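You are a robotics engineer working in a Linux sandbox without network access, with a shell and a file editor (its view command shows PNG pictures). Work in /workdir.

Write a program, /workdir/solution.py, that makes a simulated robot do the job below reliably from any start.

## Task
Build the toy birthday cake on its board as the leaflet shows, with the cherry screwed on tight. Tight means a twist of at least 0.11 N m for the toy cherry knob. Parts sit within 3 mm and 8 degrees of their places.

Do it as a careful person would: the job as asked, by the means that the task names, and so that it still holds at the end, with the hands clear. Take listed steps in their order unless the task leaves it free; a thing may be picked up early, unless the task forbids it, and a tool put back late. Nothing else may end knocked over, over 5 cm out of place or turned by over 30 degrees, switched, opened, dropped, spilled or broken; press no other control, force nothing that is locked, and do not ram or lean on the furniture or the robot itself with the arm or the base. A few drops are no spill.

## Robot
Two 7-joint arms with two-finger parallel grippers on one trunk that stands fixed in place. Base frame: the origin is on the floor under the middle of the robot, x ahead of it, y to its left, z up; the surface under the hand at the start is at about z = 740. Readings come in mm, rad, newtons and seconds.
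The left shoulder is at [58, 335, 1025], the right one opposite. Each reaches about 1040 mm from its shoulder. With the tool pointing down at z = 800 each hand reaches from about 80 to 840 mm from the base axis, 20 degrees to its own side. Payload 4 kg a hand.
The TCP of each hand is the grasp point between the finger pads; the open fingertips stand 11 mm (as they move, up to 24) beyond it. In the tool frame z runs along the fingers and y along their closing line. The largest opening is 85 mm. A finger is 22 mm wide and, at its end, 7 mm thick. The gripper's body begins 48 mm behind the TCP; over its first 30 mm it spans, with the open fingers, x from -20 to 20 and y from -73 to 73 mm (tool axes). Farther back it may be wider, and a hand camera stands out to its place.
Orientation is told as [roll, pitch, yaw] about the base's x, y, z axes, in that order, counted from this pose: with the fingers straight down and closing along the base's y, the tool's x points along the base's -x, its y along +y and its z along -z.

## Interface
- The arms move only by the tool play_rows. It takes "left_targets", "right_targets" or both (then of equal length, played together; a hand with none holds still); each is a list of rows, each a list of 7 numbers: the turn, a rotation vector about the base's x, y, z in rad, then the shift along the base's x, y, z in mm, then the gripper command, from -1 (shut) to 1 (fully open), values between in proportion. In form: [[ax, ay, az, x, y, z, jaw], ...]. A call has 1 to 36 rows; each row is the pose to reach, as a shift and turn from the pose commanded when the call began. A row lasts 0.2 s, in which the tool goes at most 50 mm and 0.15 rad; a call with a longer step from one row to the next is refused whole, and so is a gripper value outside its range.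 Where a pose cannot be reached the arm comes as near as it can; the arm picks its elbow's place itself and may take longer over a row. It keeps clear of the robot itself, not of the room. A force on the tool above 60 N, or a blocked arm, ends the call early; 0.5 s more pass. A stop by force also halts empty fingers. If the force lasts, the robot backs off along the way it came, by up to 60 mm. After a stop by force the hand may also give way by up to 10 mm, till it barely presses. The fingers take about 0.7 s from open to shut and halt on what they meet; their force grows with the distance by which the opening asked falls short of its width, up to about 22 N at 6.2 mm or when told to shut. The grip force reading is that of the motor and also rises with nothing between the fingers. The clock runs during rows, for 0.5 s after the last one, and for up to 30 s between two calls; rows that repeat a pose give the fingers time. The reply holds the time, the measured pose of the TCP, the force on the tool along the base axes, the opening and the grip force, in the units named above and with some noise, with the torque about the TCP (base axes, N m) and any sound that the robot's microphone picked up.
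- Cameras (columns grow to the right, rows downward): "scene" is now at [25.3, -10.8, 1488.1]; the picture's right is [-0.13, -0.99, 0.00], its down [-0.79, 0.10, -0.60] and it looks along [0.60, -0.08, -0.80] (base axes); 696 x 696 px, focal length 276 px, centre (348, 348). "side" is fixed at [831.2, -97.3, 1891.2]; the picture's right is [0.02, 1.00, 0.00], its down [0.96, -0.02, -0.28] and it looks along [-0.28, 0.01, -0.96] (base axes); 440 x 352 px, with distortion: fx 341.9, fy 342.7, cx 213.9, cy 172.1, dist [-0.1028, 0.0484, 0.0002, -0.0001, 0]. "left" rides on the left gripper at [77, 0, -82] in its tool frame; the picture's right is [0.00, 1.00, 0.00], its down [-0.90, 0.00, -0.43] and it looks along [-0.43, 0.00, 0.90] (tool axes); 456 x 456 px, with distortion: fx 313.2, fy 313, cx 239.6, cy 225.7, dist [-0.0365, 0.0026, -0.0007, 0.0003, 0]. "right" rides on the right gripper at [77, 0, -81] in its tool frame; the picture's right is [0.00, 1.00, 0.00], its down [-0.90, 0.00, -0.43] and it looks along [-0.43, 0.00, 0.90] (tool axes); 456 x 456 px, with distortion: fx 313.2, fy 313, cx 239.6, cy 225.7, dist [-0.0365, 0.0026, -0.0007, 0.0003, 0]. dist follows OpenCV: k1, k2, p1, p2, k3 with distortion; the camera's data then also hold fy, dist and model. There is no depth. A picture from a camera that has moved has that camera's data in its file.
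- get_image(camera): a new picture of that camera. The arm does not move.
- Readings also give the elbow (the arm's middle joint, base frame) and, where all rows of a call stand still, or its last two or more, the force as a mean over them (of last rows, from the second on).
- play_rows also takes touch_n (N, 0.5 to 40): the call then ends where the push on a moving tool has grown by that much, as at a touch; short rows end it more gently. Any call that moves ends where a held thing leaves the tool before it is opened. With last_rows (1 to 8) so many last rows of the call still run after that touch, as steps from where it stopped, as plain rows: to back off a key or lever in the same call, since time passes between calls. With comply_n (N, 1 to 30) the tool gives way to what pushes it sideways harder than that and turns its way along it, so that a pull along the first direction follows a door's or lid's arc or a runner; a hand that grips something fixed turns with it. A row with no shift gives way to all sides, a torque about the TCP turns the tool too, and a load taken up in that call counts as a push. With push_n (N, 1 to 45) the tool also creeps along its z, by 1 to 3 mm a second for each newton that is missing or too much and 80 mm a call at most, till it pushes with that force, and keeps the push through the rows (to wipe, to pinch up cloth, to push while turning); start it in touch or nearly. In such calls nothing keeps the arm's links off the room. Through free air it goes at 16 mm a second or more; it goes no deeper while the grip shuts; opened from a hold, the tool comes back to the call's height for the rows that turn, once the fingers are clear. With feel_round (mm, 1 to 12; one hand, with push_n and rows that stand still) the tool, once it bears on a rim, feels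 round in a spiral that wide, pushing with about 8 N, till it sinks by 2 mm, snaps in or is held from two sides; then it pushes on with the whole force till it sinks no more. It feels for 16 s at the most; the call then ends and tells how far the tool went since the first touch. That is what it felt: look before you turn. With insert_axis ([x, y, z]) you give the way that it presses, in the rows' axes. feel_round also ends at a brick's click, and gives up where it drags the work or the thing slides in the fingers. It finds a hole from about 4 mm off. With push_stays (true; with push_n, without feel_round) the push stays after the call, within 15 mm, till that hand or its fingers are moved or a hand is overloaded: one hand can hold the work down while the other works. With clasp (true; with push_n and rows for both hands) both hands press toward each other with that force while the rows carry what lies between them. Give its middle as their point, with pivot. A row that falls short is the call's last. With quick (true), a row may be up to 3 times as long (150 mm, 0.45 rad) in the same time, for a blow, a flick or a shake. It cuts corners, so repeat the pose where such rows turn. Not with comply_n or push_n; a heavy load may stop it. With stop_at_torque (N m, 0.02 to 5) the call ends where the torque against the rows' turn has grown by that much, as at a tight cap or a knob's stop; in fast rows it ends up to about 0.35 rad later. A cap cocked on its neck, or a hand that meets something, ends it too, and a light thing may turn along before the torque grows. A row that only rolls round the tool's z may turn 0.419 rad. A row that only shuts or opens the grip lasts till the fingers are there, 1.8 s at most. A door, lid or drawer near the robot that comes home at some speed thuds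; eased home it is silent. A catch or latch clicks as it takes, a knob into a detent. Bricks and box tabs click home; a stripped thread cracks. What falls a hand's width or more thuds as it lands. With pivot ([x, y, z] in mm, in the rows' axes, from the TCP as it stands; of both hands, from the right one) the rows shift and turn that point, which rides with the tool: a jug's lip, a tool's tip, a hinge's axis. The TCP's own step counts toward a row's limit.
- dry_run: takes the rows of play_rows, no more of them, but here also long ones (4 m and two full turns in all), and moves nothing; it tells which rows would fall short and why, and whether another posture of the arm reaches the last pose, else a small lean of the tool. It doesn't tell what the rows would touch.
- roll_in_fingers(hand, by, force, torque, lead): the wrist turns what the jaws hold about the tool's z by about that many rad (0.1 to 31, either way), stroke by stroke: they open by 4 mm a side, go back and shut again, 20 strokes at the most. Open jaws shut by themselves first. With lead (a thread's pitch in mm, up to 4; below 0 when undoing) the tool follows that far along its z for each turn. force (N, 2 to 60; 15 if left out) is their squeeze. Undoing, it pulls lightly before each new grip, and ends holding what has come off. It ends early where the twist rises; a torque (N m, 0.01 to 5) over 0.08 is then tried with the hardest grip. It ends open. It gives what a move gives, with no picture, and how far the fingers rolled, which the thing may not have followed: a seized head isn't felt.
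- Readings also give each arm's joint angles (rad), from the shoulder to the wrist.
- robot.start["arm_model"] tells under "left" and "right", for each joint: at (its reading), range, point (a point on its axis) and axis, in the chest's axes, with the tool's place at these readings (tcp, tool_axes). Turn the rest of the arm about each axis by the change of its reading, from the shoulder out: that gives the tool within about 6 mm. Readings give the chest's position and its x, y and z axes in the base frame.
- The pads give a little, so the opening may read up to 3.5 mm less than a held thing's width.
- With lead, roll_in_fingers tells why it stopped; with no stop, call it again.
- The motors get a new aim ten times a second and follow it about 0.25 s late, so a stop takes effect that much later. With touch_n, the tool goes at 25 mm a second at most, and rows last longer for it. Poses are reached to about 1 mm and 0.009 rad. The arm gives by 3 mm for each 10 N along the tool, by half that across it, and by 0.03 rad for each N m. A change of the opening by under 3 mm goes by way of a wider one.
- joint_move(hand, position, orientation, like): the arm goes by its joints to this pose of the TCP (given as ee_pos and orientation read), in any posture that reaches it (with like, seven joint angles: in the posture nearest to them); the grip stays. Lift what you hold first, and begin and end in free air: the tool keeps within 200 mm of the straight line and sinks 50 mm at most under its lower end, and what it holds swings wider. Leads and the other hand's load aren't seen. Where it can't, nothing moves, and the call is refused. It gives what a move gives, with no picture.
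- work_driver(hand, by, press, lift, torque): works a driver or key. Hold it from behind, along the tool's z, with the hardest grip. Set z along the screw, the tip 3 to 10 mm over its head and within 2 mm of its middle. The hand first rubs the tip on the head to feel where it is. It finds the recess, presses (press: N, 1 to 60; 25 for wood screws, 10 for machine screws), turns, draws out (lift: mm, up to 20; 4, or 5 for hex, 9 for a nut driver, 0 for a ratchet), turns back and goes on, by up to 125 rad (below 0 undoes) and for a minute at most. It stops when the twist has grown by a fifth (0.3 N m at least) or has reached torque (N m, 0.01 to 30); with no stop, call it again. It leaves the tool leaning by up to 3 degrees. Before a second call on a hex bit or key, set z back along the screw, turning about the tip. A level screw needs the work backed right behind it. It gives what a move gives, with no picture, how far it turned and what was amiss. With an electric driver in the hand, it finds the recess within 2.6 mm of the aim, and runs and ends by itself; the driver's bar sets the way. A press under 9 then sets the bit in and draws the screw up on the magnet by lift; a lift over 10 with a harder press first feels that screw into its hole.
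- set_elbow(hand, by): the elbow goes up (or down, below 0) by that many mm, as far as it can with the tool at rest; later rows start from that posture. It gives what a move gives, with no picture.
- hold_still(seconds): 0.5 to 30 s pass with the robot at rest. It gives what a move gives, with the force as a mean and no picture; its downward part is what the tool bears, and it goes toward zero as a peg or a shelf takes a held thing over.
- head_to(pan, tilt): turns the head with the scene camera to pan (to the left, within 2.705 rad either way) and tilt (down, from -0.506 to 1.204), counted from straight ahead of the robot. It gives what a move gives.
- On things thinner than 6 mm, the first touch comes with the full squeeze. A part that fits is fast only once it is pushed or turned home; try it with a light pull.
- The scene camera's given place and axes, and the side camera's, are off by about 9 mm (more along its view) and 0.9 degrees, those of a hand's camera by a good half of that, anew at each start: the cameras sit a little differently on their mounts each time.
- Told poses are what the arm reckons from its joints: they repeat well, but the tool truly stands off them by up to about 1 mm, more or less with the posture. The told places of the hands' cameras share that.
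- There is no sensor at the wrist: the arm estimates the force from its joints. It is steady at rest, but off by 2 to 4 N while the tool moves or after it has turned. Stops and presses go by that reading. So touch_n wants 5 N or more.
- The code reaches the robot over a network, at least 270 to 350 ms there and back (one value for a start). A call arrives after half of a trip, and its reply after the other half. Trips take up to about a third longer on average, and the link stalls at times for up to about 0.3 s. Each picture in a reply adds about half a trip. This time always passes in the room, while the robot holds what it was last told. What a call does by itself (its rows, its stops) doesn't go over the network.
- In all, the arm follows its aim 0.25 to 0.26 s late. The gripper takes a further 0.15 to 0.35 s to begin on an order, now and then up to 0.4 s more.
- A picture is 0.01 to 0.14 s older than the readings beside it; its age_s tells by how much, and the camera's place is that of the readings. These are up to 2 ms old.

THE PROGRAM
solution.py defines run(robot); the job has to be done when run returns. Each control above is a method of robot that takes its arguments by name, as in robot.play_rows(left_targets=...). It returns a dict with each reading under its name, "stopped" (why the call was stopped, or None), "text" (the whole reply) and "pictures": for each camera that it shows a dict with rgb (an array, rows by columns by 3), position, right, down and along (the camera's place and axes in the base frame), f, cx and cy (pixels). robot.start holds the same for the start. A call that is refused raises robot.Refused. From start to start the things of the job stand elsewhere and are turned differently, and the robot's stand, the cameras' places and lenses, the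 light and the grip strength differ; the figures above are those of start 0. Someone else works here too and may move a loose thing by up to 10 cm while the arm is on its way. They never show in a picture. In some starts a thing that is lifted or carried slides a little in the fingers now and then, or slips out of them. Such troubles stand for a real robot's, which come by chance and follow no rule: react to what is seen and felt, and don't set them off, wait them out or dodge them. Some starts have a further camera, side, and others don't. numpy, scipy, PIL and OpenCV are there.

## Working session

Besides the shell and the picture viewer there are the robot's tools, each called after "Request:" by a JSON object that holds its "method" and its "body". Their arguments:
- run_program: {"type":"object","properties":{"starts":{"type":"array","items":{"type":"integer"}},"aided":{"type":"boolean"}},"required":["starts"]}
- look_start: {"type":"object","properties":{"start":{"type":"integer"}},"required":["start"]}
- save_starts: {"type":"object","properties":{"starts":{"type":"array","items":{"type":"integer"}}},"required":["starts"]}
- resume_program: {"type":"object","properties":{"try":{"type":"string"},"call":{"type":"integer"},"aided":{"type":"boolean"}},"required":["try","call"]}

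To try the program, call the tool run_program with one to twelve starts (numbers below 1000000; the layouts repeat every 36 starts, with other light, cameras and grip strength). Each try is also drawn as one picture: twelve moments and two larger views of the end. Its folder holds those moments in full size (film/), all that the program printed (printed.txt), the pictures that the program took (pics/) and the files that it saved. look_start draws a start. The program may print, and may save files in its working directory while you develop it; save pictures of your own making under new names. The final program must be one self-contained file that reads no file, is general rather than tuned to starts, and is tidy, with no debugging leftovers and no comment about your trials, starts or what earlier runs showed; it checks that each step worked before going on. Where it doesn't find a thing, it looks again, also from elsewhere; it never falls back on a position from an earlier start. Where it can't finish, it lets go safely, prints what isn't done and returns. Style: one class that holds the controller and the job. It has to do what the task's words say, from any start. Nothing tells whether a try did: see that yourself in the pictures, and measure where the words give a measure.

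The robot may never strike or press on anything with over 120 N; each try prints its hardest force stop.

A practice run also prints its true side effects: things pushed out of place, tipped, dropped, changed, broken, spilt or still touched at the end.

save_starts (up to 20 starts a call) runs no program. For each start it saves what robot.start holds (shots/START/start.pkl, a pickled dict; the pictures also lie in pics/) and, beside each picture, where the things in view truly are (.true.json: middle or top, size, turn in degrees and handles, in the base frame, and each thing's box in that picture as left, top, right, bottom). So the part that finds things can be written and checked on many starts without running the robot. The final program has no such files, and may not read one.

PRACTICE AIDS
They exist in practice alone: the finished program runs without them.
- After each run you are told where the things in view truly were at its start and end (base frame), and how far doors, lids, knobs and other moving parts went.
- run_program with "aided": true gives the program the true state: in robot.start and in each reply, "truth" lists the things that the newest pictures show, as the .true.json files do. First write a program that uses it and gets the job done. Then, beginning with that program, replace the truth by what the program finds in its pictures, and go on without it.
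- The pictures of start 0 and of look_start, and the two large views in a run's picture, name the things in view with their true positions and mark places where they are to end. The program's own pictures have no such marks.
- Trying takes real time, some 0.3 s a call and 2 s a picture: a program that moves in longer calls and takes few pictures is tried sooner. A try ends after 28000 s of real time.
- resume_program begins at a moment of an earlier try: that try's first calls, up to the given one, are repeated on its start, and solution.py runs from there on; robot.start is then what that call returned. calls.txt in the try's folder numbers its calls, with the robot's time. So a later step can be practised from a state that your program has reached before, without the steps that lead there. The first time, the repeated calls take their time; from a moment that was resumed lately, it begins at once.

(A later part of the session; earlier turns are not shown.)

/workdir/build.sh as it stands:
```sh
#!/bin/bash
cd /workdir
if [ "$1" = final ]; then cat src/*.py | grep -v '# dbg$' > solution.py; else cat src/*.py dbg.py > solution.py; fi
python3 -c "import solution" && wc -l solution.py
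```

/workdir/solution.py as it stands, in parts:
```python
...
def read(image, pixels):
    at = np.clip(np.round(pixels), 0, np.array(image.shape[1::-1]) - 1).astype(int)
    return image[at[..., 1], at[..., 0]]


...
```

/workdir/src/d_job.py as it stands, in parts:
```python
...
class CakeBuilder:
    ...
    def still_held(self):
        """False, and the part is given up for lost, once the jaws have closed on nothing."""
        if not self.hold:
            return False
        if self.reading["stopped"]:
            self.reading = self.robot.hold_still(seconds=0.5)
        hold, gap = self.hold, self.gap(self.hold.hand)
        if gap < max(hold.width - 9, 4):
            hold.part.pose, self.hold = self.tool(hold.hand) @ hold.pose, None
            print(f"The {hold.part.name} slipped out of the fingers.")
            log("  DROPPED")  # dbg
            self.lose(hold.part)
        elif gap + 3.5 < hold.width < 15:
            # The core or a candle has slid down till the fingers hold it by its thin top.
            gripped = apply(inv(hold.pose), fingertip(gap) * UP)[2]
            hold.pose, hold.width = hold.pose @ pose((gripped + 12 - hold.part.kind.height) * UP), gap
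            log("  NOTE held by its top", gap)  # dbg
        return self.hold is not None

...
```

```bash
cd /workdir && cut -c1-220 runs/031_start108/log.txt | head -90
```

```text
      state 1 wall 363 cpu 0 MB 97
===== core 469.1
      state 2 wall 363 cpu 0 MB 98
  plan 0.0 (direct 0.0) ('right', 0) 0 [ 659.1 -561.7  740.3] pick 0.0 
      . 475.0 r 24 [ 661.2 -385.1  890.3] e [-0.1  0.7 -0.5] F [ 0.   0.1 -1.4] Tz 0.13 gap 84.7 f 0.0
      . 478.2 r 12 [ 659.1 -561.7  890.3] e [ 0.   0.5 -0.5] F [ 0.3 -0.9  0.3] Tz -0.01 gap 84.7 f 0.0
      . 479.9 r 4 [ 659.1 -561.7  876.7] e [-0.1 -0.2 -0.1] F [-1.   1.5  1. ] Tz -0.12 gap 84.7 f 0.1
      pic p1 right 84.7 [0.09, 0.23, -0.07]
  confirm p1 sup 0.83 bel 0.83 seen 1.00 [ 0.1  0.5 -0. ]
      . 482.9 r 2 [ 659.1 -561.2  876.7] e [-0.1  0.3 -0.3] F [-0.5  1.1  0.3] Tz -0.1 gap 28.1 f 0.2
      . 485.7 r 10 [ 659.1 -561.2  826.7] e [-0.1 -0.1 -0.5] F [ 0.  -0.4 -2.2] Tz 0.06 gap 28.1 f 0.1 8
      . 487.5 r 2 [ 659.1 -561.2  826.5] e [-0.2 -0.2 -0.3] F [-0.2  0.2 -2.2] Tz 0.03 gap 13.9 f 37.9
      . 490.0 r 7 [ 659.1 -561.2  876.7] e [0.3 0.3 0.3] F [ 0.5 -0.7 -0.2] Tz 0.24 gap 7.7 f 38.1
  NOTE held by its top 7.7
  setting 0.0
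      . 495.6 r 23 [620.4 -50.1 956.8] e [ 0.1 -0.8 -0.4] F [ 1.7 -0.4 -0.2] Tz 0.05 gap 7.7 f 37.7
      . 496.8 r 2 [620.4 -50.1 942.7] e [-0.4  0.6  0.1] F [ 1.4 -0.9  1.4] Tz 0.06 gap 7.7 f 38.4
      pic p2 right 7.7 [0.05, 0.06, 0.31]
  hold p2 0.65 [-0.1 -0.2 -0.1] 0.1 0.78 [ 1.1 -0.2 -2.5] 0.5 
  board p2 sup 0.75 seen 0.83 [ 0.1 -0.1 -0.2] sup 0.75 seen 0.83 [ 0.1 -0.1 -0.2]
      . 499.3 r 3 [620.6 -50.1 928.6] e [ 0.4 -0.2 -0.4] F [ 2.5  0.  -1. ] Tz 0.04 gap 7.7 f 37.5
      . 503.2 r 13 [620.6 -50.1 889.6] e [0.5 0.1 3.3] F [-2.7  0.8  1.2] Tz 0.08 gap 7.7 f 37.4 7 >> stopped in row 13 (right hand): the force on the tool changed by as much as was asked; the commanded
      . 505.7 r 2 [620.6 -50.1 889.6] e [-0.   0.2  3.2] F [ 0.3 -0.8  2.3] Tz -0.03 gap 7.7 f 37.8 12
  left 4.2 SNAG [0. 0.]
      . 506.9 r 2 [621.8 -50.7 896.8] e [-0.8  0.6  0.2] F [ 2.8 -0.5 -1.2] Tz -0.11 gap 7.7 f 38.1
      . 508.6 r 3 [621.8 -50.7 889.6] e [-0.3  0.3  3.3] F [-1.8  0.3  0.8] Tz 0.07 gap 7.7 f 37.5 7 >> stopped in row 3 (right hand): the force on the tool changed by as much as was asked; the commanded 
      . 511.3 r 2 [621.8 -50.7 889.6] e [-0.3  0.2  3.2] F [-0.4  1.   4. ] Tz -0.03 gap 7.7 f 37.9 12
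  left 4.2 SNAG [1.3 0. ]
      . 512.5 r 2 [619.5 -49.5 896.8] e [-0.3 -0.3 -0.4] F [ 0.  -0.2  0.2] Tz -0.16 gap 7.7 f 38.2
      . 513.9 r 3 [619.5 -49.5 889.6] e [ 0.3 -0.   3.3] F [ 0.5 -1.2  3.7] Tz 0.11 gap 7.7 f 38.2 7
  left 4.3 SNAG [-1.3  0. ]
      . 515.2 r 2 [621.2 -48.9 896.9] e [-0.3 -0.5 -0.2] F [-0.1 -0.1 -0.9] Tz 0.16 gap 7.7 f 37.2
      . 516.7 r 3 [621.2 -48.9 889.6] e [-0.1 -0.4  3.1] F [-0.1 -2.   4.1] Tz 0.01 gap 7.7 f 37.9 7
  left 4.1 SNAG [0.  1.3]
      . 517.9 r 2 [620.  -51.2 896.7] e [0.2 0.6 0.1] F [ 1.1 -0.9 -1.1] Tz 0.22 gap 7.7 f 37.5
      . 519.3 r 3 [620.  -51.2 889.6] e [0.4 0.2 3. ] F [-1.1  1.2  5.1] Tz -0.12 gap 7.7 f 37.6 7
  left 4.0 SNAG [ 0.  -1.3]
      . 521.3 r 6 [623.1 -51.4 928.6] e [0.1 0.2 0.3] F [-2.8  0.6  0.9] Tz -0.33 gap 7.7 f 38.0
      . 522.8 r 14 [623.1 -51.4 889.6] e [-0.2  0.1 39.1] F [ 0.8 -1.1 -0.3] Tz -0.05 gap 7.7 f 37.8 7 >> stopped in row 3 (right hand): the force on the tool changed by as much as was asked; the commanded 
      . 525.9 r 14 [623.1 -51.4 889.6] e [-0.3  0.8 38.7] F [ 0.7  1.  -1.6] Tz 0.05 gap 7.7 f 37.6 12 >> stopped in row 5 (right hand): the force on the tool changed by as much as was asked; the commanded 
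  left 39.7 SNAG [2.8 0. ]
      . 528.5 r 2 [618.2 -48.8 932.3] e [ 0.3 -0.8 -0.4] F [1.7 0.5 0.5] Tz 0.08 gap 7.7 f 37.7
      . 532.9 r 15 [618.2 -48.8 889.6] e [ 1.6 -0.9  3. ] F [-1.3  1.1  1.8] Tz -0.1 gap 7.7 f 37.7 7 >> stopped in row 15 (right hand): the force on the tool changed by as much as was asked; the commanded
      . 535.4 r 2 [618.2 -48.8 889.6] e [-0.2 -0.1  3.5] F [ 1.7 -1.3  5.5] Tz 0.04 gap 7.7 f 37.7 12
  left 4.5 SNAG [-2.8  0. ]
      . 537.4 r 6 [624.5 -52.1 928.6] e [-1.1 -0.5 -0.3] F [-1.2 -0.9 -0.4] Tz -0.02 gap 7.7 f 38.0
      . 538.9 r 13 [624.5 -52.1 889.6] e [-1.   0.3 38.8] F [ 1.3 -0.5  0.6] Tz 0.03 gap 7.7 f 38.1 7 >> stopped in row 3 (right hand): the force on the tool changed by as much as was asked; the commanded 
      . 542.0 r 13 [624.5 -52.1 889.6] e [-0.9  0.3 38.8] F [-0.9  1.1  1.1] Tz -0.05 gap 7.7 f 38.3 12 >> stopped in row 5 (right hand): the force on the tool changed by as much as was asked; the commanded 
  left 39.8 SNAG [4.4 0. ]
      . 544.5 r 2 [616.7 -48.  932.4] e [-0.  -0.8  0.4] F [ 1.4  0.9 -1.3] Tz 0.11 gap 7.7 f 37.6
      . 548.6 r 15 [616.7 -48.  889.6] e [ 1.  -0.3  3.8] F [1.  0.1 2.7] Tz 0.03 gap 7.7 f 37.5 7 >> stopped in row 15 (right hand): the force on the tool changed by as much as was asked; the commanded
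      . 551.2 r 2 [616.7 -48.  889.6] e [ 0.4 -0.6  3.7] F [ 0.6 -0.6  5. ] Tz 0.08 gap 7.7 f 37.8 12
  left 4.7 SNAG [-4.4  0. ]
      . 553.2 r 6 [616.7 -48.  932.8] e [-1.5  0.9  0.2] F [-0.4 -2.  -2.3] Tz -0.03 gap 7.7 f 37.9
      . 558.9 r 24 [675.8 -83.1 981.8] e [ 0.3 -0.8 -0.9] F [-3.9 -3.2 -3.7] Tz -0.02 gap 7.7 f 37.3
      . 560.6 r 4 [687.3 -89.9 983.4] e [ 0.1 -0.2 -0.4] F [-2.7 -2.1 -3. ] Tz -0.02 gap 7.7 f 37.6
      . 561.8 r 2 [687.3 -89.9 983.4] e [ 0.3 -0.  -0.1] F [-1.9 -1.9 -2. ] Tz 0.04 gap 7.7 f 37.6
      pic p3 right 7.7 [-0.1, -0.21, 0.04]
      . 566.8 r 18 [628.8  27.3 983.4] e [ 0.4 -0.2  0.3] F [-1.7 -4.3 -1.4] Tz 0.04 gap 7.7 f 37.5
      . 568.1 r 2 [628.8  27.3 983.4] e [-0.5 -0.7  0.1] F [-3.  -4.5 -0.3] Tz -0.02 gap 7.7 f 37.8
      pic p4 right 7.7 [0.23, 0.4, -0.31]
  NOTE board 0.74 [620.3 -50.2 740.3] 29.9 0.73 [620.3 -50.2 740.3] 29.9
  setting 0.0
      . 573.9 r 5 [620.5 -50.3 962.8] e [-0.4  0.1 -0.3] F [-2.9 -1.6 -2.4] Tz 0.11 gap 7.7 f 38.1
      . 575.1 r 2 [620.5 -50.3 942.8] e [-0.2 -0.6 -0. ] F [-2.6 -2.4 -2.9] Tz 0.2 gap 7.7 f 37.9
      pic p5 right 7.7 [0.17, 0.32, -0.08]
  hold p5 0.38 [ 0.1  0.1 -0. ] -0.1 0.71 [ 0.1  0.2 -4. ] -4.5 SLIPPED
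  board p5 sup 0.73 seen 0.85 [ 0.1 -0.3 -0.2] sup 0.73 seen 0.85 [ 0.1 -0.3 -0.2]
      . 577.8 r 3 [620.4 -52.1 932.6] e [-0.   0.2  0.5] F [-2.1 -2.4 -2.1] Tz 0.03 gap 7.7 f 37.7
      . 581.4 r 14 [620.4 -52.1 893.6] e [-0.1 -0.1 -0.8] F [ 1.  -0.3 -2.3] Tz 0.06 gap 7.7 f 37.8 7
  left 0.2  [0. 0.]
      . 582.6 r 2 [620.4 -52.1 891.6] e [0.2 0.3 1.1] F [ 1.1 -0.1 -1.4] Tz 0.08 gap 7.7 f 37.6
      . 584.2 r 2 [620.4 -52.1 891.6] e [-0.1  0.4 -0.3] F [-0.5  0.3 -2.1] Tz -0.06 gap 17.3 f 0.0
      . 585.9 r 4 [620.2 -52.1 941.6] e [0.3 0.3 0.6] F [0.5 0.1 0.5] Tz 0.02 gap 17.3 f 0.0
      . 587.9 r 2 [620.3 -52.  941.8] e [ 0.2  0.2 -0.1] F [-0.7 -0.3  0. ] Tz -0.01 gap 85.2 f 0.0
      pic p6 right 85.2 [0.33, 0.11, -0.12]
  seated p6 sup 0.88 bel 0.88 seen 0.78 [ 0.2  0.4 -0. ] lean 0.0 | sup 0.88 bel 0.88 seen 0.83 [0.1 0.3 0.4] lean 0.3 |
      . 593.5 r 19 [ 330. -450. 1050.] e [-0.1 -0.5 -0.4] F [-2.2 -0.9 -1.3] Tz 0.1 gap 85.2 f 0.1
      . 594.7 r 2 [ 330. -450. 1050.] e [ 0.1 -0.3 -0.4] F [-2.2 -1.3 -0.8] Tz 0.11 gap 85.2 f 0.1
```

```bash
cd /workdir && rm cut.txt && sed -i 's/(gripped + 12 - hold.part.kind.height)/(gripped + 10 - hold.part.kind.height)/' src/d_job.py && ./build.sh final && cat src/b_vision.py | grep -v '# dbg$'
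```

```text
1793 solution.py

# ---------------------------------------------------------------- pictures

def view_of(picture):
    """A picture with its camera and its edges."""
    camera = pose(picture["position"])
    axes = np.array([picture["right"], picture["down"], picture["along"]]).T
    camera[:3, :3] = Rotation.from_matrix(axes).as_matrix()
    rgb = np.asarray(picture["rgb"], np.float32)
    view = Record(
        camera=camera, size=np.array(rgb.shape[1::-1]),
        focal=np.array([picture["f"], picture.get("fy", picture["f"])]),
        centre=np.array([picture["cx"], picture["cy"]]), lens=picture.get("dist", [0] * 5),
        rgb=cv2.GaussianBlur(rgb, (0, 0), 0.8), tone=cv2.GaussianBlur(np.sqrt(rgb + 10), (0, 0), 0.7),
        hand=np.zeros(rgb.shape[:2], bool))
    down, right = np.gradient(view.tone, axis=(0, 1))
    slopes = np.array([norm(np.float32(np.cos(a)) * right + np.float32(np.sin(a)) * down, axis=2)
                       for a in np.arange(8) * np.pi / 8])
    view.faint = 0.08 + 2 * float(np.median(slopes[0]))
    along = np.maximum(slopes - np.roll(slopes, 4, 0), 0) / (slopes + 2 * view.faint)
    view.edges = ndimage.gaussian_filter(255 * along + 0.5, (0, 1, 1)).astype(np.uint8)
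    return view


def mount(view, fix):
    """Sets a hand camera's view right. fix: how that camera truly sits in the tool's frame."""
    view.camera = view.tool @ fix
    view.hand = grown(silhouette(view, finger_shapes(view.gap), view.tool), 3)
    return view


def project(view, points):
    local = (np.asarray(points) - view.camera[:3, 3]) @ view.camera[:3, :3]
    x, y = (local[..., k] / np.maximum(local[..., 2], 1) for k in (0, 1))
    k1, k2, p1, p2, k3 = view.lens
    r = np.minimum(x * x + y * y, 3)
    gain = 1 + r * (k1 + r * (k2 + r * k3)) + 2 * (p1 * y + p2 * x) * (r < 3)
    return np.stack([x * gain + p2 * r, y * gain + p1 * r], -1) * view.focal + view.centre


def at_height(view, pixel, z):
    """Where the ray through a pixel meets a level plane."""
    flat = (np.asarray(pixel) - view.centre) / view.focal
    ray = view.camera[:3, :3] @ np.r_[flat * (1 - view.lens[0] * (flat @ flat)), 1]
    return view.camera[:3, 3] + ray * (z - view.camera[2, 3]) / min(ray[2], -1e-3)


def scale_at(view, point):
    """Pixels to the mm at a point."""
    return view.focal[0] / max((point - view.camera[:3, 3]) @ view.camera[:3, 2], 1)


def in_frame(view, pixels):
    return ((pixels > 2) & (pixels < view.size - 3)).all(-1)


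def read(image, pixels):
    at = np.clip(np.round(pixels), 0, np.array(image.shape[1::-1]) - 1).astype(int)
    return image[at[..., 1], at[..., 0]]


def in_sight(view, pixels):
    return in_frame(view, pixels) & ~read(view.hand, pixels)


def grown(mask, pixels):
    disc = cv2.getStructuringElement(cv2.MORPH_ELLIPSE, (2 * pixels + 1,) * 2)
    return cv2.dilate(mask.astype(np.uint8), disc) > 0


def silhouette(view, shape, T):
    mask = np.zeros(view.hand.shape, np.uint8)
    for body in shape:
        pixels = np.clip(np.round(project(view, apply(T, body.corners))), -9000, 9000)
        cv2.fillConvexPoly(mask, cv2.convexHull(pixels.astype(np.int32)), 1)
    return mask > 0


def covered_by(view, things):
    return np.any([silhouette(view, shape, T) for shape, T in things], 0)


def hidden(body, points, eye):
    """Which points a convex body hides from the eye, all in the body's frame."""
    middle = body.corners.mean(0)
    close = np.flatnonzero(norm(np.cross(unit(points - eye), middle - eye), axis=1)
                           < norm(body.corners - middle, axis=1).max() * body.opaque)
    start = points[close] @ body.normals.T - body.offsets + 0.15
    end = eye @ body.normals.T - body.offsets + 0.15
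    cut = start / np.where(abs(start - end) < 1e-9, 1e-9, start - end)
    enters = np.where(start > 0, np.where(end >= 0, 2, cut), 0).max(1)
    leaves = np.where((end > 0) & (start <= 0), cut, 1).min(1)
    return np.isin(np.arange(len(points)), close[enters < leaves])


def outline(view, shape, T, others=(), held=False):
    """The edges of a shape that show in a view. others: the (shape, pose) pairs that may hide it."""
    eye = apply(inv(T), view.camera[:3, 3])
    points, steps = [], []
    for body in shape:
        facing = (body.faces * (eye - body.points)).sum(2) > 0
        shown = np.flatnonzero((facing[0] != facing[1]) | (body.crease & facing[0]))
        for other in shape:
            if other is not body and other.opaque:
                shown = shown[~hidden(other, body.points[shown], eye)]
        points.append(apply(T, body.points[shown]))
        steps.append(body.steps[shown] @ T[:3, :3].T)
    points, steps = np.concatenate(points), np.concatenate(steps)
    pixels = project(view, points)
    strokes = project(view, points + steps) - pixels
    lengths = norm(strokes, axis=1)
    shown = in_frame(view, pixels) if held else in_sight(view, pixels)
    for other, place in others:
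        back = inv(place)
        for body in other:
            shown[shown] = ~hidden(body, apply(back, points[shown]), apply(back, view.camera[:3, 3]))
    return Record(points=points[shown], pixels=pixels[shown], lengths=lengths[shown],
                  normals=unit(strokes[shown])[:, ::-1] * (1, -1),
                  share=lengths[shown].sum() / max(lengths.sum(), 1e-9))


def lattice(reaches, step):
    axes = [np.arange(-(reach // step), reach // step + 1) * step for reach in reaches]
    return np.stack(np.meshgrid(*axes, indexing="ij"), -1).reshape(-1, len(axes))


def thinned(line, most):
    """Some points of an outline, with the directions of their edges and their shares of its length."""
    some = slice(None, None, 1 + len(line.points) // most)
    normals, lengths = line.normals[some], line.lengths[some]
    ways = np.round(np.arctan2(normals[:, 1], normals[:, 0]) * 8 / np.pi).astype(int) % 8
    return line.points[some], ways, lengths / max(lengths.sum(), 1)


def slide(view, line, shifts):
    """For each shift, how well it lays an outline on the picture's edges."""
    points, ways, shares = thinned(line, 130)
    fits = []
    for some in np.array_split(shifts, 1 + len(shifts) // 500):
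        at = np.clip(project(view, points + some[:, None]) + 0.5, 0, view.size - 1).astype(int)
        fits.append(view.edges[ways, at[..., 1], at[..., 0]] @ shares)
    return np.concatenate(fits)


def slid(view, shape, T, reach, others=()):
    """(how well, pose): a pose shifted level, by up to reach, to where it suits the edges best."""
    shifts = lattice((reach, reach, 0), 2 / scale_at(view, T[:3, 3]))
    fits = slide(view, outline(view, shape, T, others), shifts)
    return fits.max(), nudged(T, shifts[fits.argmax()])


def match(view, line, reach):
    """Adds to an outline how far the nearest edge lies from each point and how plain it is."""
    across = np.arange(-reach - 0.5, reach + 0.6, 0.5)
    spots = (line.pixels[:, None] + line.normals[:, None] * across[:, None]).astype(np.float32)
    beside = (line.normals[:, None, ::-1] * (1, -1)).astype(np.float32)
    tones = sum(cv2.remap(view.tone, spots + k * beside, None, cv2.INTER_CUBIC,
                          borderMode=cv2.BORDER_REPLICATE) for k in (-1, 0, 1)) / 3
    slope = norm(tones[:, 2:] - tones[:, :-2], axis=2)
    before, here, after, across = slope[:, :-2], slope[:, 1:-1], slope[:, 2:], across[2:-2]
    peaks = np.where((here >= before) & (here > after), here, 0)
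    best = np.arange(len(spots)), (np.sqrt(peaks) * np.exp(-2 * (across / reach) ** 2)).argmax(1)
    bend = np.minimum(before[best] - 2 * here[best] + after[best], -1e-6)
    line.misses = across[best[1]] + np.clip((before[best] - after[best]) / bend / 4, -0.25, 0.25)
    line.plain = peaks[best] ** 2 / (peaks[best] ** 2 + view.faint ** 2)
    line.weights = line.plain * np.minimum(line.lengths / 3, 1) / (1 + (4 * line.misses / reach) ** 2)
    moved = project(view, line.points[:, None] + 0.01 * np.eye(3)) - line.pixels[:, None]
    line.pull = (moved * line.normals[:, None]).sum(2) / 0.01
    return line


def levers(line, frame):
    """How each matched point answers to the six small moves along and about a frame's axes."""
    arms = line.points - frame[:3, 3]
    return np.c_[line.pull @ frame[:3, :3], np.cross(arms, line.pull) @ frame[:3, :3]]


def doubts(x, y, z, roll, pitch, yaw):
    """How far, in mm and degrees, a fit may be expected to move a pose."""
    return np.array([x, y, z, roll * DEG, pitch * DEG, yaw * DEG]) + 1e-5


FIXED = doubts(0, 0, 0, 0, 0, 0)


def fit(views, shape, T, doubt, others=(), reaches=(5, 4, 3, 2, 2), grip=None):
    """Moves a pose onto the pictures' edges. The doubt counts in base axes, or in a grip's frame.

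    Gives the pose, the views that show it with their weights, the largest share of its outline
    that one of them shows, and the share of the outline that lies on edges.
    """
    total = np.zeros(6)
    for reach in reaches:
        lines = [(view, outline(view, shape, T, others, held=grip is not None)) for view in views]
        lines = [(view, match(view, line, reach)) for view, line in lines if len(line.points) >= 10]
        if not lines:
            return Record(pose=T, views=[], seen=0.0, support=0.0)
        frame = pose(T[:3, 3]) if grip is None else grip
        J = np.concatenate([levers(line, frame) for _, line in lines])
        weights, misses = np.concatenate([(line.weights, line.misses) for _, line in lines], 1)
        step = np.linalg.solve(J.T * weights @ J + np.diag(doubt ** -2),
                               J.T @ (weights * misses) - total / doubt ** 2)
        total += step
        T = frame @ pose(step[:3], step[3:]) @ inv(frame) @ T
    found = Record(pose=T, views=[], weights=[], seen=max(line.share for _, line in lines))
    supports = []
    for view, line in lines:
        scale = scale_at(view, T[:3, 3])
        left = (line.misses - levers(line, frame) @ step) / (0.7 + 0.3 * scale)
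        supports.append(np.average(line.plain * np.exp(-left ** 4), weights=line.lengths))
        found.views.append(view)
        found.weights.append(line.share ** 2 * scale * abs(unit(T[:3, 3] - view.camera[:3, 3])[2]))
    found.support = float(np.average(supports, weights=found.weights))
    return found


def turned_to(views, board, marks):
    """The board's pose, turned so that the marks on it lie on edges."""
    return max((board @ spin(yaw) for yaw in np.arange(-30, 30) * DEG), key=lambda T: sum(
        slide(view, outline(view, marks, T), np.zeros((1, 3)))[0] for view in views))


def rough_mount(views):
    """A hand camera's pose in the tool that lays the pads on the edges which all views share."""
    shared = ndimage.gaussian_filter(np.median([view.edges for view in views], 0), (0, 1.2, 1.2))
    view, fix = Record(**{**vars(views[0]), "edges": shared}), MOUNT
    for reaches, step in (((18, 18, 28), 1), ((2, 2, 3), 0.3)):
        view.camera, shifts = view.tool @ fix, lattice(reaches, step)
        line = outline(view, pads(view.gap), view.tool, held=True)
        fix = fix @ pose(shifts[slide(view, line, -shifts @ view.camera[:3, :3].T).argmax()])
    return fix


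def traced(view, shape, guesses, grip=None):
    """A shape's outline, matched to the picture from the best of some guessed poses."""
    T = max((fit([view], shape, T, doubts(2, 2, 2, 1, 1, 1), reaches=(4, 3, 2, 2), grip=grip)
             for T in guesses), key=support_of).pose
    line = match(view, outline(view, shape, T, held=grip is not None), 2)
    line.own = apply(inv(T), line.points)
    return line


def calibrate(views, board):
    """How a hand camera truly sits on its mount, and the board's pose.

    The views show the board and the open fingers, the first of them from straight above.
    """
    fix = rough_mount(views)
    wobbles = [pose((x, 0, 0), (0, 0, roll * DEG)) for x, roll in lattice((1, 1), 1)]
    fingers = [traced(mount(view, fix), pads(view.gap), view.tool @ wobbles, view.tool) for view in views]
    for reach, heights in ((50, (0,)), (8, range(-12, 13, 2))):
        _, board = max((slid(views[0], PLATE, raised(board, z), reach) for z in heights), key=first)
    shape = PLATE
    for turn in range(7):
        if turn == 3:
            shape, board = PLATE + PEGS, turned_to(views, board, PEGS)
        stiffness = np.diag(np.r_[doubts(5, 5, 5, 0, 0, 2), doubts(4, 4, 4, 2, 2, 2)] ** -2)
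        push = np.zeros(12)
        for view, pad_line in zip(views, fingers):
            board_line = traced(view, shape, [slid(view, PLATE, board, 20 - 2 * turn)[1]])
            for line, T in ((board_line, board), (pad_line, view.tool)):
                offsets = line.pixels - project(view, apply(T, line.own))
                J = np.c_[levers(line, board) * (line is board_line), -levers(line, view.camera)]
                stiffness += J.T * line.weights @ J
                push += J.T @ (line.weights * (line.misses + (offsets * line.normals).sum(1)))
        step = np.linalg.solve(stiffness, push)
        board, fix = board @ pose(step[:3], step[3:6]), fix @ pose(step[6:9], step[9:])
        views = [mount(view, fix) for view in views]
    checks = [fit([view], PLATE, board, FIXED, reaches=(2,)) for view in views]
    checks += [fit([view], pads(view.gap), view.tool, FIXED, reaches=(2,), grip=view.tool) for view in views]
    return Record(fix=fix, board=board, support=min(map(support_of, checks)))


# ---------------------------------------------------------------- colours

def tints(rgb):
    """Red and blue against green, as logarithms."""
    logs = np.log(rgb + 8)
    return logs[..., ::2] - logs[..., 1:2]


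def table_tint(views, board):
    """The table's tint as one camera sees it."""
    spots = board[:3, 3] + lattice((250, 400, 0), 10) - (100, 0, 0)
    spots = spots[norm(spots - board[:3, 3], axis=1) > BOARD_RADIUS + 25]
    pixels = [project(view, spots) for view in views]
    return np.median(np.concatenate([tints(read(view.rgb, at[in_sight(view, at)]))
                                     for view, at in zip(views, pixels)]), 0)


def paint(view, table):
    """Tells of each pixel how far it has each colour, judged by the table's tint and brightness."""
    redder, bluer = np.moveaxis(tints(view.rgb) - table, 2, 0)
    blown = view.rgb[..., :2].min(2) > 247
    plain = (redder < 0.11) & (redder > -0.25) & (abs(bluer) < 0.3) & ~blown & ~view.hand
    light, weight = np.log(view.rgb + 8), plain.astype(np.float32) + 1e-3
    light -= (cv2.GaussianBlur(light * weight[..., None], (0, 0), 18)
              / cv2.GaussianBlur(weight, (0, 0), 18)[..., None])
    balanced = view.rgb * np.exp(0.3 * (table[0] - table[1]) * np.float32([-1, 0, 1]))
    red, _, blue = np.moveaxis(balanced - balanced[..., 1:2], 2, 0) / (balanced.max(2) + 4)
    hue, depth = np.arctan2(blue, red) / DEG, np.hypot(blue, red)
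    dark = light[..., 0] < -0.05
    reddish = (hue > -14) & (hue < 70) & (depth > np.where(dark, 0.68, 0.13))
    pinkness = expit((hue - 6.5) / 2.5 - np.maximum(depth - 0.58, 0) / 0.04)
    colours = {
        "red": reddish * (1 - pinkness),
        "pink": reddish * pinkness,
        "blue": (blue > 0.04) & (blue - red > 0.14),
        "yellow": (hue > -125) & (hue < -35) & (depth > 0.2) & ~plain,
        "white": ((redder > 0.08) | blown) & (light[..., 1] > 0.03) & (depth < 0.3),
        "brown": ((redder > 0.11) & dark) | (light[..., 1] < -1.2)}
    colours["table"] = plain & (sum(colours.values()) == 0)
    view.colours = {name: mask * ~view.hand for name, mask in colours.items()}
    return view


# ---------------------------------------------------------------- finding parts

DOUBTFUL, SURE, CERTAIN = 0.3, 0.5, 0.75


def middle_of(kind, T):
    return apply(T, kind.middle)


def colour_of(view, kind, upright):
    """How far each pixel has a part's colour. A pink slice is yellow below its icing."""
    sponge = kind is KINDS["pink slice"] and not upright
    return view.colours[kind.colour] + float(sponge) * view.colours["yellow"]


def sighting(views, kind, T, doubt, others=(), reaches=(4, 3, 2, 2)):
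    """A part's fit, with the belief (0 to 1) that its edges and colours give in it."""
    views = [view for view in views if in_frame(view, project(view, middle_of(kind, T)))]
    found = fit(views, kind.shape, T, doubt, others, reaches)
    found.kind, shares = kind, []
    found.belief = found.likeness = found.empty = 0.0
    for view in found.views:
        scale, table = scale_at(view, T[:3, 3]), view.colours["table"]
        inside = silhouette(view, kind.shape[:1], found.pose)
        around = grown(inside, int(2 + 4 * scale)) & ~grown(inside, int(1 + 2 * scale))
        shares.append([image[mask].sum() / max((mask & ~view.hand).sum(), 1) for image, mask in (
            (table, inside), (table, around), (view.colours[kind.colour], inside),
            (colour_of(view, kind, lean_of(T) < 30 * DEG), inside))])
    if shares:
        found.empty, clear, own, coloured = np.average(shares, 0, found.weights)
        if lean_of(T) < 150 * DEG:
            coloured = min(coloured, 5 * own)
        if kind.shape is CANDLE:
            coloured, clear = 4 * coloured, 1
        found.likeness = found.support * (1 - found.empty) * min(1, coloured / 0.6) ** 0.4
        found.belief = found.likeness * min(1, clear / 0.35)
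    return found


def resting_doubt(kind, T):
    if lean_of(T) > 45 * DEG and kind.shape is not SLICE:
        return doubts(3, 3, 1.5, 3, 3, 4)
    return doubts(3, 3, 1 if kind.shape is CANDLE else 0.15, 0, 0, 4 * (kind.step > 0))


def blobs(view, mask, table, least, most):
    """(pixel, radius in pixels) of a mask's round spots whose radii lie between so many mm."""
    room = cv2.distanceTransform(mask.astype(np.uint8), cv2.DIST_L2, 5)
    smooth = cv2.GaussianBlur(room, (0, 0), 2)
    peaks = np.argwhere((smooth == ndimage.maximum_filter(smooth, 7)) & (room > 2))[:, ::-1]
    spots = []
    for pixel in peaks[np.argsort(-read(room, peaks))]:
        if all(norm(pixel - other) > 1.2 * radius for other, radius in spots):
            spots.append((pixel, read(room, pixel)))
    return [(pixel, radius) for pixel, radius in spots
            if least < radius / scale_at(view, at_height(view, pixel, table + 15)) < most]


def candidates(view, kind, table, others, lying):
    """Sightings in one view that may be parts of this kind, apart from the things known."""
    unknown = ~view.hand & ~grown(covered_by(view, others), 2)
    coloured = colour_of(view, kind, not lying) * unknown
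    rests = [raised(T, table) for T in (kind.rests if lying else kind.rests[:1])]
    if kind.shape is CANDLE:
        spots = blobs(view, grown(ndimage.uniform_filter(coloured * 1.0, 3) > 0.3, 5), table, 1, 22)
        rests = [raised(rests[0], RACK_FLOOR)] + (rests if lying else [])
    else:
        girth = min(kind.radius, 26)
        spots = blobs(view, ~grown(~grown(~view.colours["table"] & unknown, 4), 4), table,
                      0.55 * girth, 1.35 * girth + 6)
    for (pixel, radius), rest in product(spots, rests):
        spot = at_height(view, pixel, middle_of(kind, rest)[2])
        steepness = unit(view.camera[:3, 3] - spot)[2]
        if (WORK_X[0] < spot[0] < WORK_X[1] and abs(spot[1]) < WORK_Y and steepness > 0.45
                and read(coloured, pixel + lattice((0.7, 0.7), 0.1) * radius).mean() > 0.05):
            period = kind.step if lean_of(rest) < 45 * DEG else 2 * np.pi
            turned = [spin(yaw) @ rest for yaw in np.arange(0, period + 1e-3, 7.5 * DEG)]
            reach = 24 if kind.shape is CANDLE else 6 + kind.height / 8 + kind.radius / 8
            _, T = max((slid(view, kind.shape, nudged(T, spot - middle_of(kind, T)), reach)
                        for T in turned), key=first)
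            found = sighting([view], kind, T, resting_doubt(kind, T), others)
            if found.seen > 0.5 and found.belief > 0.2:
                yield found


def coincide(a, b):
    way = middle_of(a.kind, a.pose) - middle_of(b.kind, b.pose)
    return norm(way[:2]) < 8 + min(a.kind.radius, 20) + min(b.kind.radius, 20)


def find_parts(views, names, table, others, lying):
    """A sighting, or None, for each name: together, the reading of the views that is most believed."""
    sightings = []
    for name in dict.fromkeys(names):
        kind, tried = KINDS[name], []
        singles = [found for view in views
                   for found in candidates(view, kind, table, others, lying or kind.shape is BERRY)]
        for T in (found.pose for found in sorted(singles, key=lambda found: -found.belief)):
            if all(abs(apply(T, kind.cloud) - apply(A, kind.cloud)).max() > 3 for A in tried):
                tried.append(T)
                sightings.append(sighting(views, kind, T, resting_doubt(kind, T), others))
    spots = []
    for found in sorted(sightings, key=lambda found: -found.belief):
        spot = next((spot for spot in spots if coincide(found, spot[0])), [])
        spots += [] if spot else [spot]
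        spot.append(found)
    nothing = Record(belief=DOUBTFUL)
    choices = [[next((found for found in spot if found.kind is KINDS[name]), nothing)
                for spot in spots + [[]] * len(names)] for name in names]
    _, columns = linear_sum_assignment([[-found.belief ** 2 for found in row] for row in choices])
    return [None if row[k] is nothing else row[k] for row, k in zip(choices, columns)]


def unexplained(view, things):
    """A copy of a view in which the edges of the things known are faded."""
    drawn = np.zeros(view.edges.shape, bool)
    for shape, T in things:
        points, ways, _ = thinned(outline(view, shape, T, things), 5000)
        columns, rows = np.round(project(view, points)).astype(int).T
        drawn[ways, rows, columns] = True
    drawn = ndimage.maximum_filter(drawn, (3, 7, 7), mode="wrap")
    return Record(**{**vars(view), "edges": np.where(drawn, view.edges // 4, view.edges)})


def attitudes(kind, step):
    """Turns, about a step apart, over the ways in which a part may have come to lie."""
    for lean in np.arange(0, (91 if kind.radius > 20 else 127) * DEG, step):
        for way in np.linspace(0, 2 * np.pi, int(2 * np.pi * np.sin(lean) / step) + 1, endpoint=False):
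            for yaw in np.arange(0, kind.step or DEG, step):
                yield spin(way) @ pose(turn=(0, lean, 0)) @ spin(yaw)


def tumbled_poses(views, kind, centre, shifts, step):
    """A few poses, shifted so from a centre, in which a part best suits all the views together."""
    spots = centre + shifts
    colour = np.mean([read(np.minimum(4 * ndimage.uniform_filter(colour_of(view, kind, False), 11), 1),
                           project(view, spots)) for view in views], 0)
    spots, weights = spots[colour > 0.45], np.sqrt(colour[colour > 0.45])
    if not len(spots):
        return []
    tables, matches, chosen = [], [], []
    for view in views:
        depths = (np.r_[[centre], spots] - view.camera[:3, 3]) @ view.camera[:3, 2]
        zooms, zoom = np.unique(np.round(depths[0] / depths[1:] * 16) / 16, return_inverse=True)
        pixels = np.clip(2 * np.round(project(view, spots) / 2), 0, view.size - 1).astype(int)
        cells, cell = np.unique(np.c_[pixels @ (1, view.size[0]), zoom], axis=0, return_inverse=True)
        tables.append((view, zooms[:, None, None], cells, cell.ravel()))
    for turned in attitudes(kind, step):
        T, fits = nudged(turned, centre - middle_of(kind, turned)), 0
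        for view, zooms, cells, cell in tables:
            points, ways, shares = thinned(outline(view, kind.shape, T, held=True), 70)
            offsets = np.round(zooms * (project(view, points) - project(view, centre))).astype(int)
            at = offsets @ (1, view.size[0]) + ways * view.hand.size
            fits = fits + (view.edges.take(cells[:, :1] + at[cells[:, 1]], mode="clip") @ shares)[cell]
        best = np.argmax(fits * weights)
        matches.append((fits[best] * weights[best], spots[best], nudged(T, spots[best] - centre)))
    for _, spot, T in sorted(matches, key=first, reverse=True):
        if len(chosen) < 24 and sum(norm(spot - other) < 20 for other, _ in chosen) < 8:
            chosen.append((spot, T))
    return [T for _, T in chosen]


def has_room(kind, T, table, others):
    """Whether a part can have this pose without sinking into the table or into another thing."""
    corners = apply(T, kind.shape[0].corners)
    for shape, A in others:
        if shape is kind.shape and norm(middle_of(kind, A - T)) < (25 if shape is SLICE else 7):
            return False
        if any(body.opaque and (apply(inv(A), corners) @ body.normals.T - body.offsets).max(1).min() < -5
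               for body in shape):
            return False
    return apply(T, kind.cloud)[:, 2].min() > table - 5


def find_tumbled(views, kind, centre, table, others):
    """The best sighting, or None, of a part that may lie at any height and in any attitude."""
    fresh, best = [unexplained(view, others) for view in views], None
    for shifts, step in ((lattice((140, 140, 54), 3), 18 * DEG), (lattice((12, 12, 16), 2), 11.25 * DEG)):
        for T in tumbled_poses(fresh, kind, centre, shifts, step):
            T = T @ TURNED_OVER if kind.shape is SLICE and upside_down(views, kind, T) else T
            found = sighting(views, kind, T, doubts(3, 3, 3, 6, 6, 6), others, (5, 4, 3, 3, 2, 2))
            shown = found.seen > 0.5 and len(found.views) > 1
            if shown and has_room(kind, found.pose, table, others) and (
                    not best or found.likeness > best.likeness):
                best = found
        if not best or best.likeness > CERTAIN:
            break
        centre = middle_of(kind, best.pose)
    return best


def upside_down(views, kind, T):
    """Whether a slice's pink icing, or its cream stripe, shows its top where this pose has its foot."""
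    foot = np.split(SLICE[0].corners, 2)[0]
    faces, normals = (foot + np.roll(foot, -1, 0) + TIER * UP) / 2, SLICE[0].normals[:-2]
    marks, images = faces + (STRIPE - TIER / 2) * UP, [view.tone[..., 2] / 4 for view in views]
    if kind.colour == "pink":
        faces = marks = np.r_[faces + (TIER / 2 - 4) * UP, circle(14, TIER, 6)]
        normals = np.r_[normals, [UP] * 6]
        images = [view.colours["pink"] - view.colours["yellow"] for view in views]
    lead = T[2, 2] / 2
    for (view, image), (sign, way) in product(zip(views, images), ((1, T), (-1, T @ TURNED_OVER))):
        points = apply(way, faces)
        facing = (normals @ way[:3, :3].T * unit(view.camera[:3, 3] - points)).sum(1)
        shown = (facing * scale_at(view, middle_of(kind, T)) > 0.5) & in_frame(view, project(view, points))
        lead += sign * read(image, project(view, apply(way, marks[shown]))).sum()
    return lead < 0


def stem_turned(views, kind, T, keep=0.0):
    """The cherry's pose, turned on the spot so that its hole or its stem lies on a dark spot.

    keep: how much speaks for the attitude that it is taken to have.
    """
    ways = [spin(yaw * DEG) @ fallen(lean) for lean in (106, 122) for yaw in range(0, 360, 6)] + [fallen(0)]
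    ways = [nudged(way, middle_of(kind, T - way)) for way in ways]
    fits = [keep * way[:3, 2] @ T[:3, 2] for way in ways]
    for view, (k, way) in product(views, enumerate(ways)):
        edges, way = slid(view, kind.shape, way, 3)
        marks = project(view, apply(way, np.outer((0, 27, 30.5), UP)))
        around = circle(scale_at(view, T[:3, 3]), 0)[:, None, :2]
        spot, ring = (read(view.rgb[..., 0], marks + np.vstack(radii) * around).min(0) + 8
                      for radii in ((1.7, 1, 1), (7.5, 4.5, 4.5)))
        hole, *stem = (np.clip(1 - spot / ring, 0, 0.5) - 0.13) * in_sight(view, marks)
        facing = way[:3, 2] @ unit(view.camera[:3, 3] - way[:3, 3])
        fits[k] += edges / 400 + (facing * max(stem) if facing > 0 else -facing * hole)
    return fit(views, kind.shape, ways[np.argmax(fits)], doubts(1, 1, 1.5, 0, 0, 2)).pose
```

```bash
cd /workdir && cat src/c_plan.py | grep -v '# dbg$'; sed -n 288,298p src/d_job.py
```

```text
# ---------------------------------------------------------------- the room

def clutter_of(views, table, known, candles):
    """Points on whatever else stands on the table, and the spots where the table is bare.

    Such things are taken to rise from their near edge as steeply as the leaflet does.
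    """
    xs, ys = np.arange(350, 1100, 10), np.arange(-750, 751, 10)
    cells = np.stack(np.meshgrid(xs, ys, [table], indexing="ij"), -1)[:, :, 0]
    bare, covered = np.zeros((2, len(xs), len(ys)), bool)
    for view in views:
        pixels = project(view, cells)
        other = ~view.colours["table"]
        bare |= in_sight(view, pixels) & ~read(grown(other, 3), pixels)
        covered |= in_sight(view, pixels) & read(other & ~grown(covered_by(view, known), 6), pixels)
    covered = ndimage.binary_opening(covered & ~bare, np.ones((3, 3)))
    depth = np.zeros(covered.shape)
    for k in range(1, len(xs)):
        depth[k] = (depth[k - 1] + 10) * (covered[k] | ((depth[k - 1] > 60) & ~bare[k]))
    heights = np.minimum(260, 1.75 * depth)
    for T in candles:
        rack = norm(cells[..., :2] - T[:2, 3], axis=2) < 75
        heights[rack] = RACK_TOP * (heights[rack] > 0)
    lowest = ndimage.minimum_filter(heights, 3)
    points = [cells[(heights >= z) & (lowest < z + 10)] + z * UP for z in range(10, 261, 10)]
    return np.concatenate(points), cells[bare]


def near(points, spot, reach):
    return points[(abs(points[:, :2] - spot[:2]) < reach).all(1)]


# ---------------------------------------------------------------- paths and grasps

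def glide(hand, A, B, step, turn=0.13):
    """Poses from A to B in steps of at most so much, turning the way that the wrist allows."""
    leans = [unit(np.cross(T[:3, 2], UP)) * lean_of(T @ DOWNWARD) for T in (A, B)]
    yaws = [yaw_of(pose(turn=-lean) @ T @ DOWNWARD) for lean, T in zip(leans, (A, B))]
    joints = posture(hand, B) - posture(hand, A)
    swing = -SIDE[hand] * (joints[0] + joints[6] + joints[4] * np.cos(posture(hand, B)[5]))
    swing += wrap(yaws[1] - yaws[0] - swing)
    shift, lean = (B - A)[:3, 3], leans[1] - leans[0]
    count = int(max(norm(shift) / step, np.hypot(swing, 1.3 * norm(lean)) / turn)) + 1
    return [pose(A[:3, 3] + s * shift, leans[0] + s * lean) @ spin(yaws[0] + s * swing) @ DOWNWARD
            for s in np.arange(1, count + 1) / count]


def steps_between(A, B):
    """Poses after A and up to B, no farther apart than a row allows."""
    shift, turn = (B - A)[:3, 3], turn_between(A, B)
    count = int(max(norm(shift) / 42, norm(turn) / 0.145)) + 1
    return [nudged(A, shift * k / count, turn * k / count) for k in range(1, count + 1)]


def approach_of(T):
    """The way out of a grasp: upward, but within the plane of the pads."""
    return unit(UP - T[2, 1] * T[:3, 1])


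def effort(hand, T, gap, lift, obstacles):
    """What speaks against working at a tool pose: the arm's strain, its lean and want of room."""
    cost = strain(hand, T)
    if cost < np.inf:
        cost = (cost + strain(hand, raised(T, lift))) / 2 + (lean_of(T @ DOWNWARD) / (35 * DEG)) ** 2
    if cost < np.inf:
        floor = min(hand_bottom(T, gap), pad_bottom(T, gap)) - 1
        room = hand_clearance(T, gap, obstacles[obstacles[:, 2] > floor])
        cost += (max(9 - room, 0) / 4) ** 2 + 30 * (room < 0) + 30 * (room < -3)
    return cost


def pad_bottom(T, gap):
    corners = [(x, y, fingertip(gap) - 4.6) for x in (-6.4, 6.4) for y in (-gap / 2 - 7, gap / 2 + 7)]
    return apply(T, corners)[:, 2].min() - 4.6


def grasps(kind, T, table, obstacles, placing):
    """The ways in which either hand can hold a part that has this pose, each with its cost."""
    obstacles, ways = near(obstacles, T[:3, 3], 230), []
    for (number, grip), tilt in product(enumerate(kind.grips), np.arange(-150, 151, 7.5) * DEG):
        if placing and not (grip.places and abs(tilt) < kind.most_tilt):
            continue
        middle = (0, 0, grip.height + 6.4 * (abs(np.cos(tilt)) + abs(np.sin(tilt))) + 4.6)
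        gap = grip.width + (LET_GO if placing else ROUND_PART)
        for yaw in np.arange(90, 450, 180 if grip.flat else 15) * DEG:
            tool = T @ grip.frame @ tool_pose(middle, yaw, tilt) @ pose((0, 0, 11 - fingertip(grip.width)))
            if tool[2, 2] > -0.45 or abs(tool[2, 1]) > (0.55 if grip.flat else 0.2):
                continue
            tool = nudged(tool, approach_of(tool) * max(table + 1.5 - pad_bottom(tool, grip.width), 0))
            for hand in SIDE:
                cost = effort(hand, tool, gap, kind.entry + 20 if placing else 50, obstacles)
                if cost < np.inf and hand_bottom(tool, gap) > table + 4:
                    alike = round(yaw / DEG) % round(kind.step / DEG or 1)
                    ways.append(Record(hand=hand, grip=grip, tool=tool, key=(hand, number, tilt, alike),
                                       cost=cost + grip.cost + 5 * abs(tool[2, 1]),
                                       roll=posture(hand, tool)[6]))
    return ways


def cheapest(takings, settings):
    """(cost, taking) of the best pair of grasps that hold the part in the same way."""
    by_key = {}
    for setting in settings:
        by_key.setdefault(setting.key, []).append(setting)
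    return min(((a.cost + b.cost + 0.15 * abs(a.roll - b.roll), a)
                for a in takings for b in by_key.get(a.key, ())), key=first, default=(np.inf, None))


def leaflet():
    """The parts in the leaflet's order, each with its seat on the board and the part it goes onto."""
    parts = []

    def add(name, seat, host=None):
        parts.append(Record(name=name, kind=KINDS[name], seat=seat, host=host, pose=None, last_seen=None,
                            reviewed=False, misses=[], felt_amiss=False, placed=False))
        return parts[-1]

    for name, slots in (("chocolate slice", SLOTS[0::2]), ("pink slice", SLOTS[1::2])):
        for slot in slots:
            add(name, slot)
    core, level = add("core", pose(BOARD_TOP * UP)), BOARD_TOP + TIER
    for name in ("sponge disc", "jam disc", "cream disc", "sponge disc", "icing disc", "cherry"):
        level += add(name, pose(level * UP), core).kind.height
    for name, slots in (("berry", SLOTS[0::2]), ("candle", SLOTS[1::2])):
        for slot in slots:
            add(name, raised(slot, TIER - PIN))
    return parts
            if found and found.likeness > 0.45:
                props = near(self.obstacles(), middle_of(kind, found.pose), kind.radius + kind.height / 2)
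                ranked.append((found.likeness * (1 if len(props) else 0.75), found.pose))
        if max(ranked, key=first)[0] < CERTAIN - 0.1:
            # The views disagree about a part that still rolls, so the newest is asked alone.
            ranked.append(self.on_table(views[-1:], part, 1.2))
        sureness, T = max(ranked, key=first)
        if T is not None and kind.shape is SLICE and upside_down(views, kind, T):
            T = T @ TURNED_OVER
        if T is not None and kind.shape is CHERRY:
            T = stem_turned(views, kind, T)
```

```bash
cd /workdir && awk 'length > 110 {print FILENAME": "FNR": "length}' solution.py; grep -n "dbg\|log(\|open(\|truth\|pickle\|sleep" solution.py | grep -v "np.log("; python3 -m pyflakes solution.py 2>&1 | head; python3 - <<'EOF'
import ast,re,collections
src=open('solution.py').read(); t=ast.parse(src)
names=[]
for n in t.body:
    if isinstance(n,(ast.FunctionDef,ast.ClassDef)):
        names.append(n.name)
        if isinstance(n,ast.ClassDef): names+= [m.name for m in n.body if isinstance(m,ast.FunctionDef)]
    elif isinstance(n,ast.Assign):
        names+=[x.id for tg in n.targets for x in ast.walk(tg) if isinstance(x,ast.Name)]
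    elif isinstance(n,(ast.Import,ast.ImportFrom)):
        names+=[(a.asname or a.name) for a in n.names]
print('unused:',[n for n in names if len(re.findall(r'\b'+re.escape(n)+r'\b',src))<2])
print('classes:',[n.name for n in ast.walk(t) if isinstance(n,ast.ClassDef)])
EOF
grep -n "#" solution.py | grep -v "# ----"; ls drops.json cut.txt 2>&1; cp solution.py old/final_032.py; cp -r src old/src_032
```

```text
python3.13: No module named pyflakes
unused: ['__init__']
classes: ['CakeBuilder']
209:# Let go at this lean, the cherry rocks upright by itself.
235:# Offsets across and along the closing line at which a part that snags is tried in turn.
246:# The views of the left half of the table: x and y looked at, the tool's yaw and tilt, the distance.
1087:            # Rows count from the pose last commanded, which the readings tell only with some scatter.
1308:            # The views disagree about a part that still rolls, so the newest is asked alone.
1450:            # A part that stands on its pin falls over easily.
1514:            # The core or a candle has slid down till the fingers hold it by its thin top.
1539:            # One view of a ball does not tell a slide downward from one sideways.
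1679:        # A part on a pin tips in the fingers when it is pressed on the mouth of its hole.
ls: cannot access 'drops.json': No such file or directory
ls: cannot access 'cut.txt': No such file or directory
```

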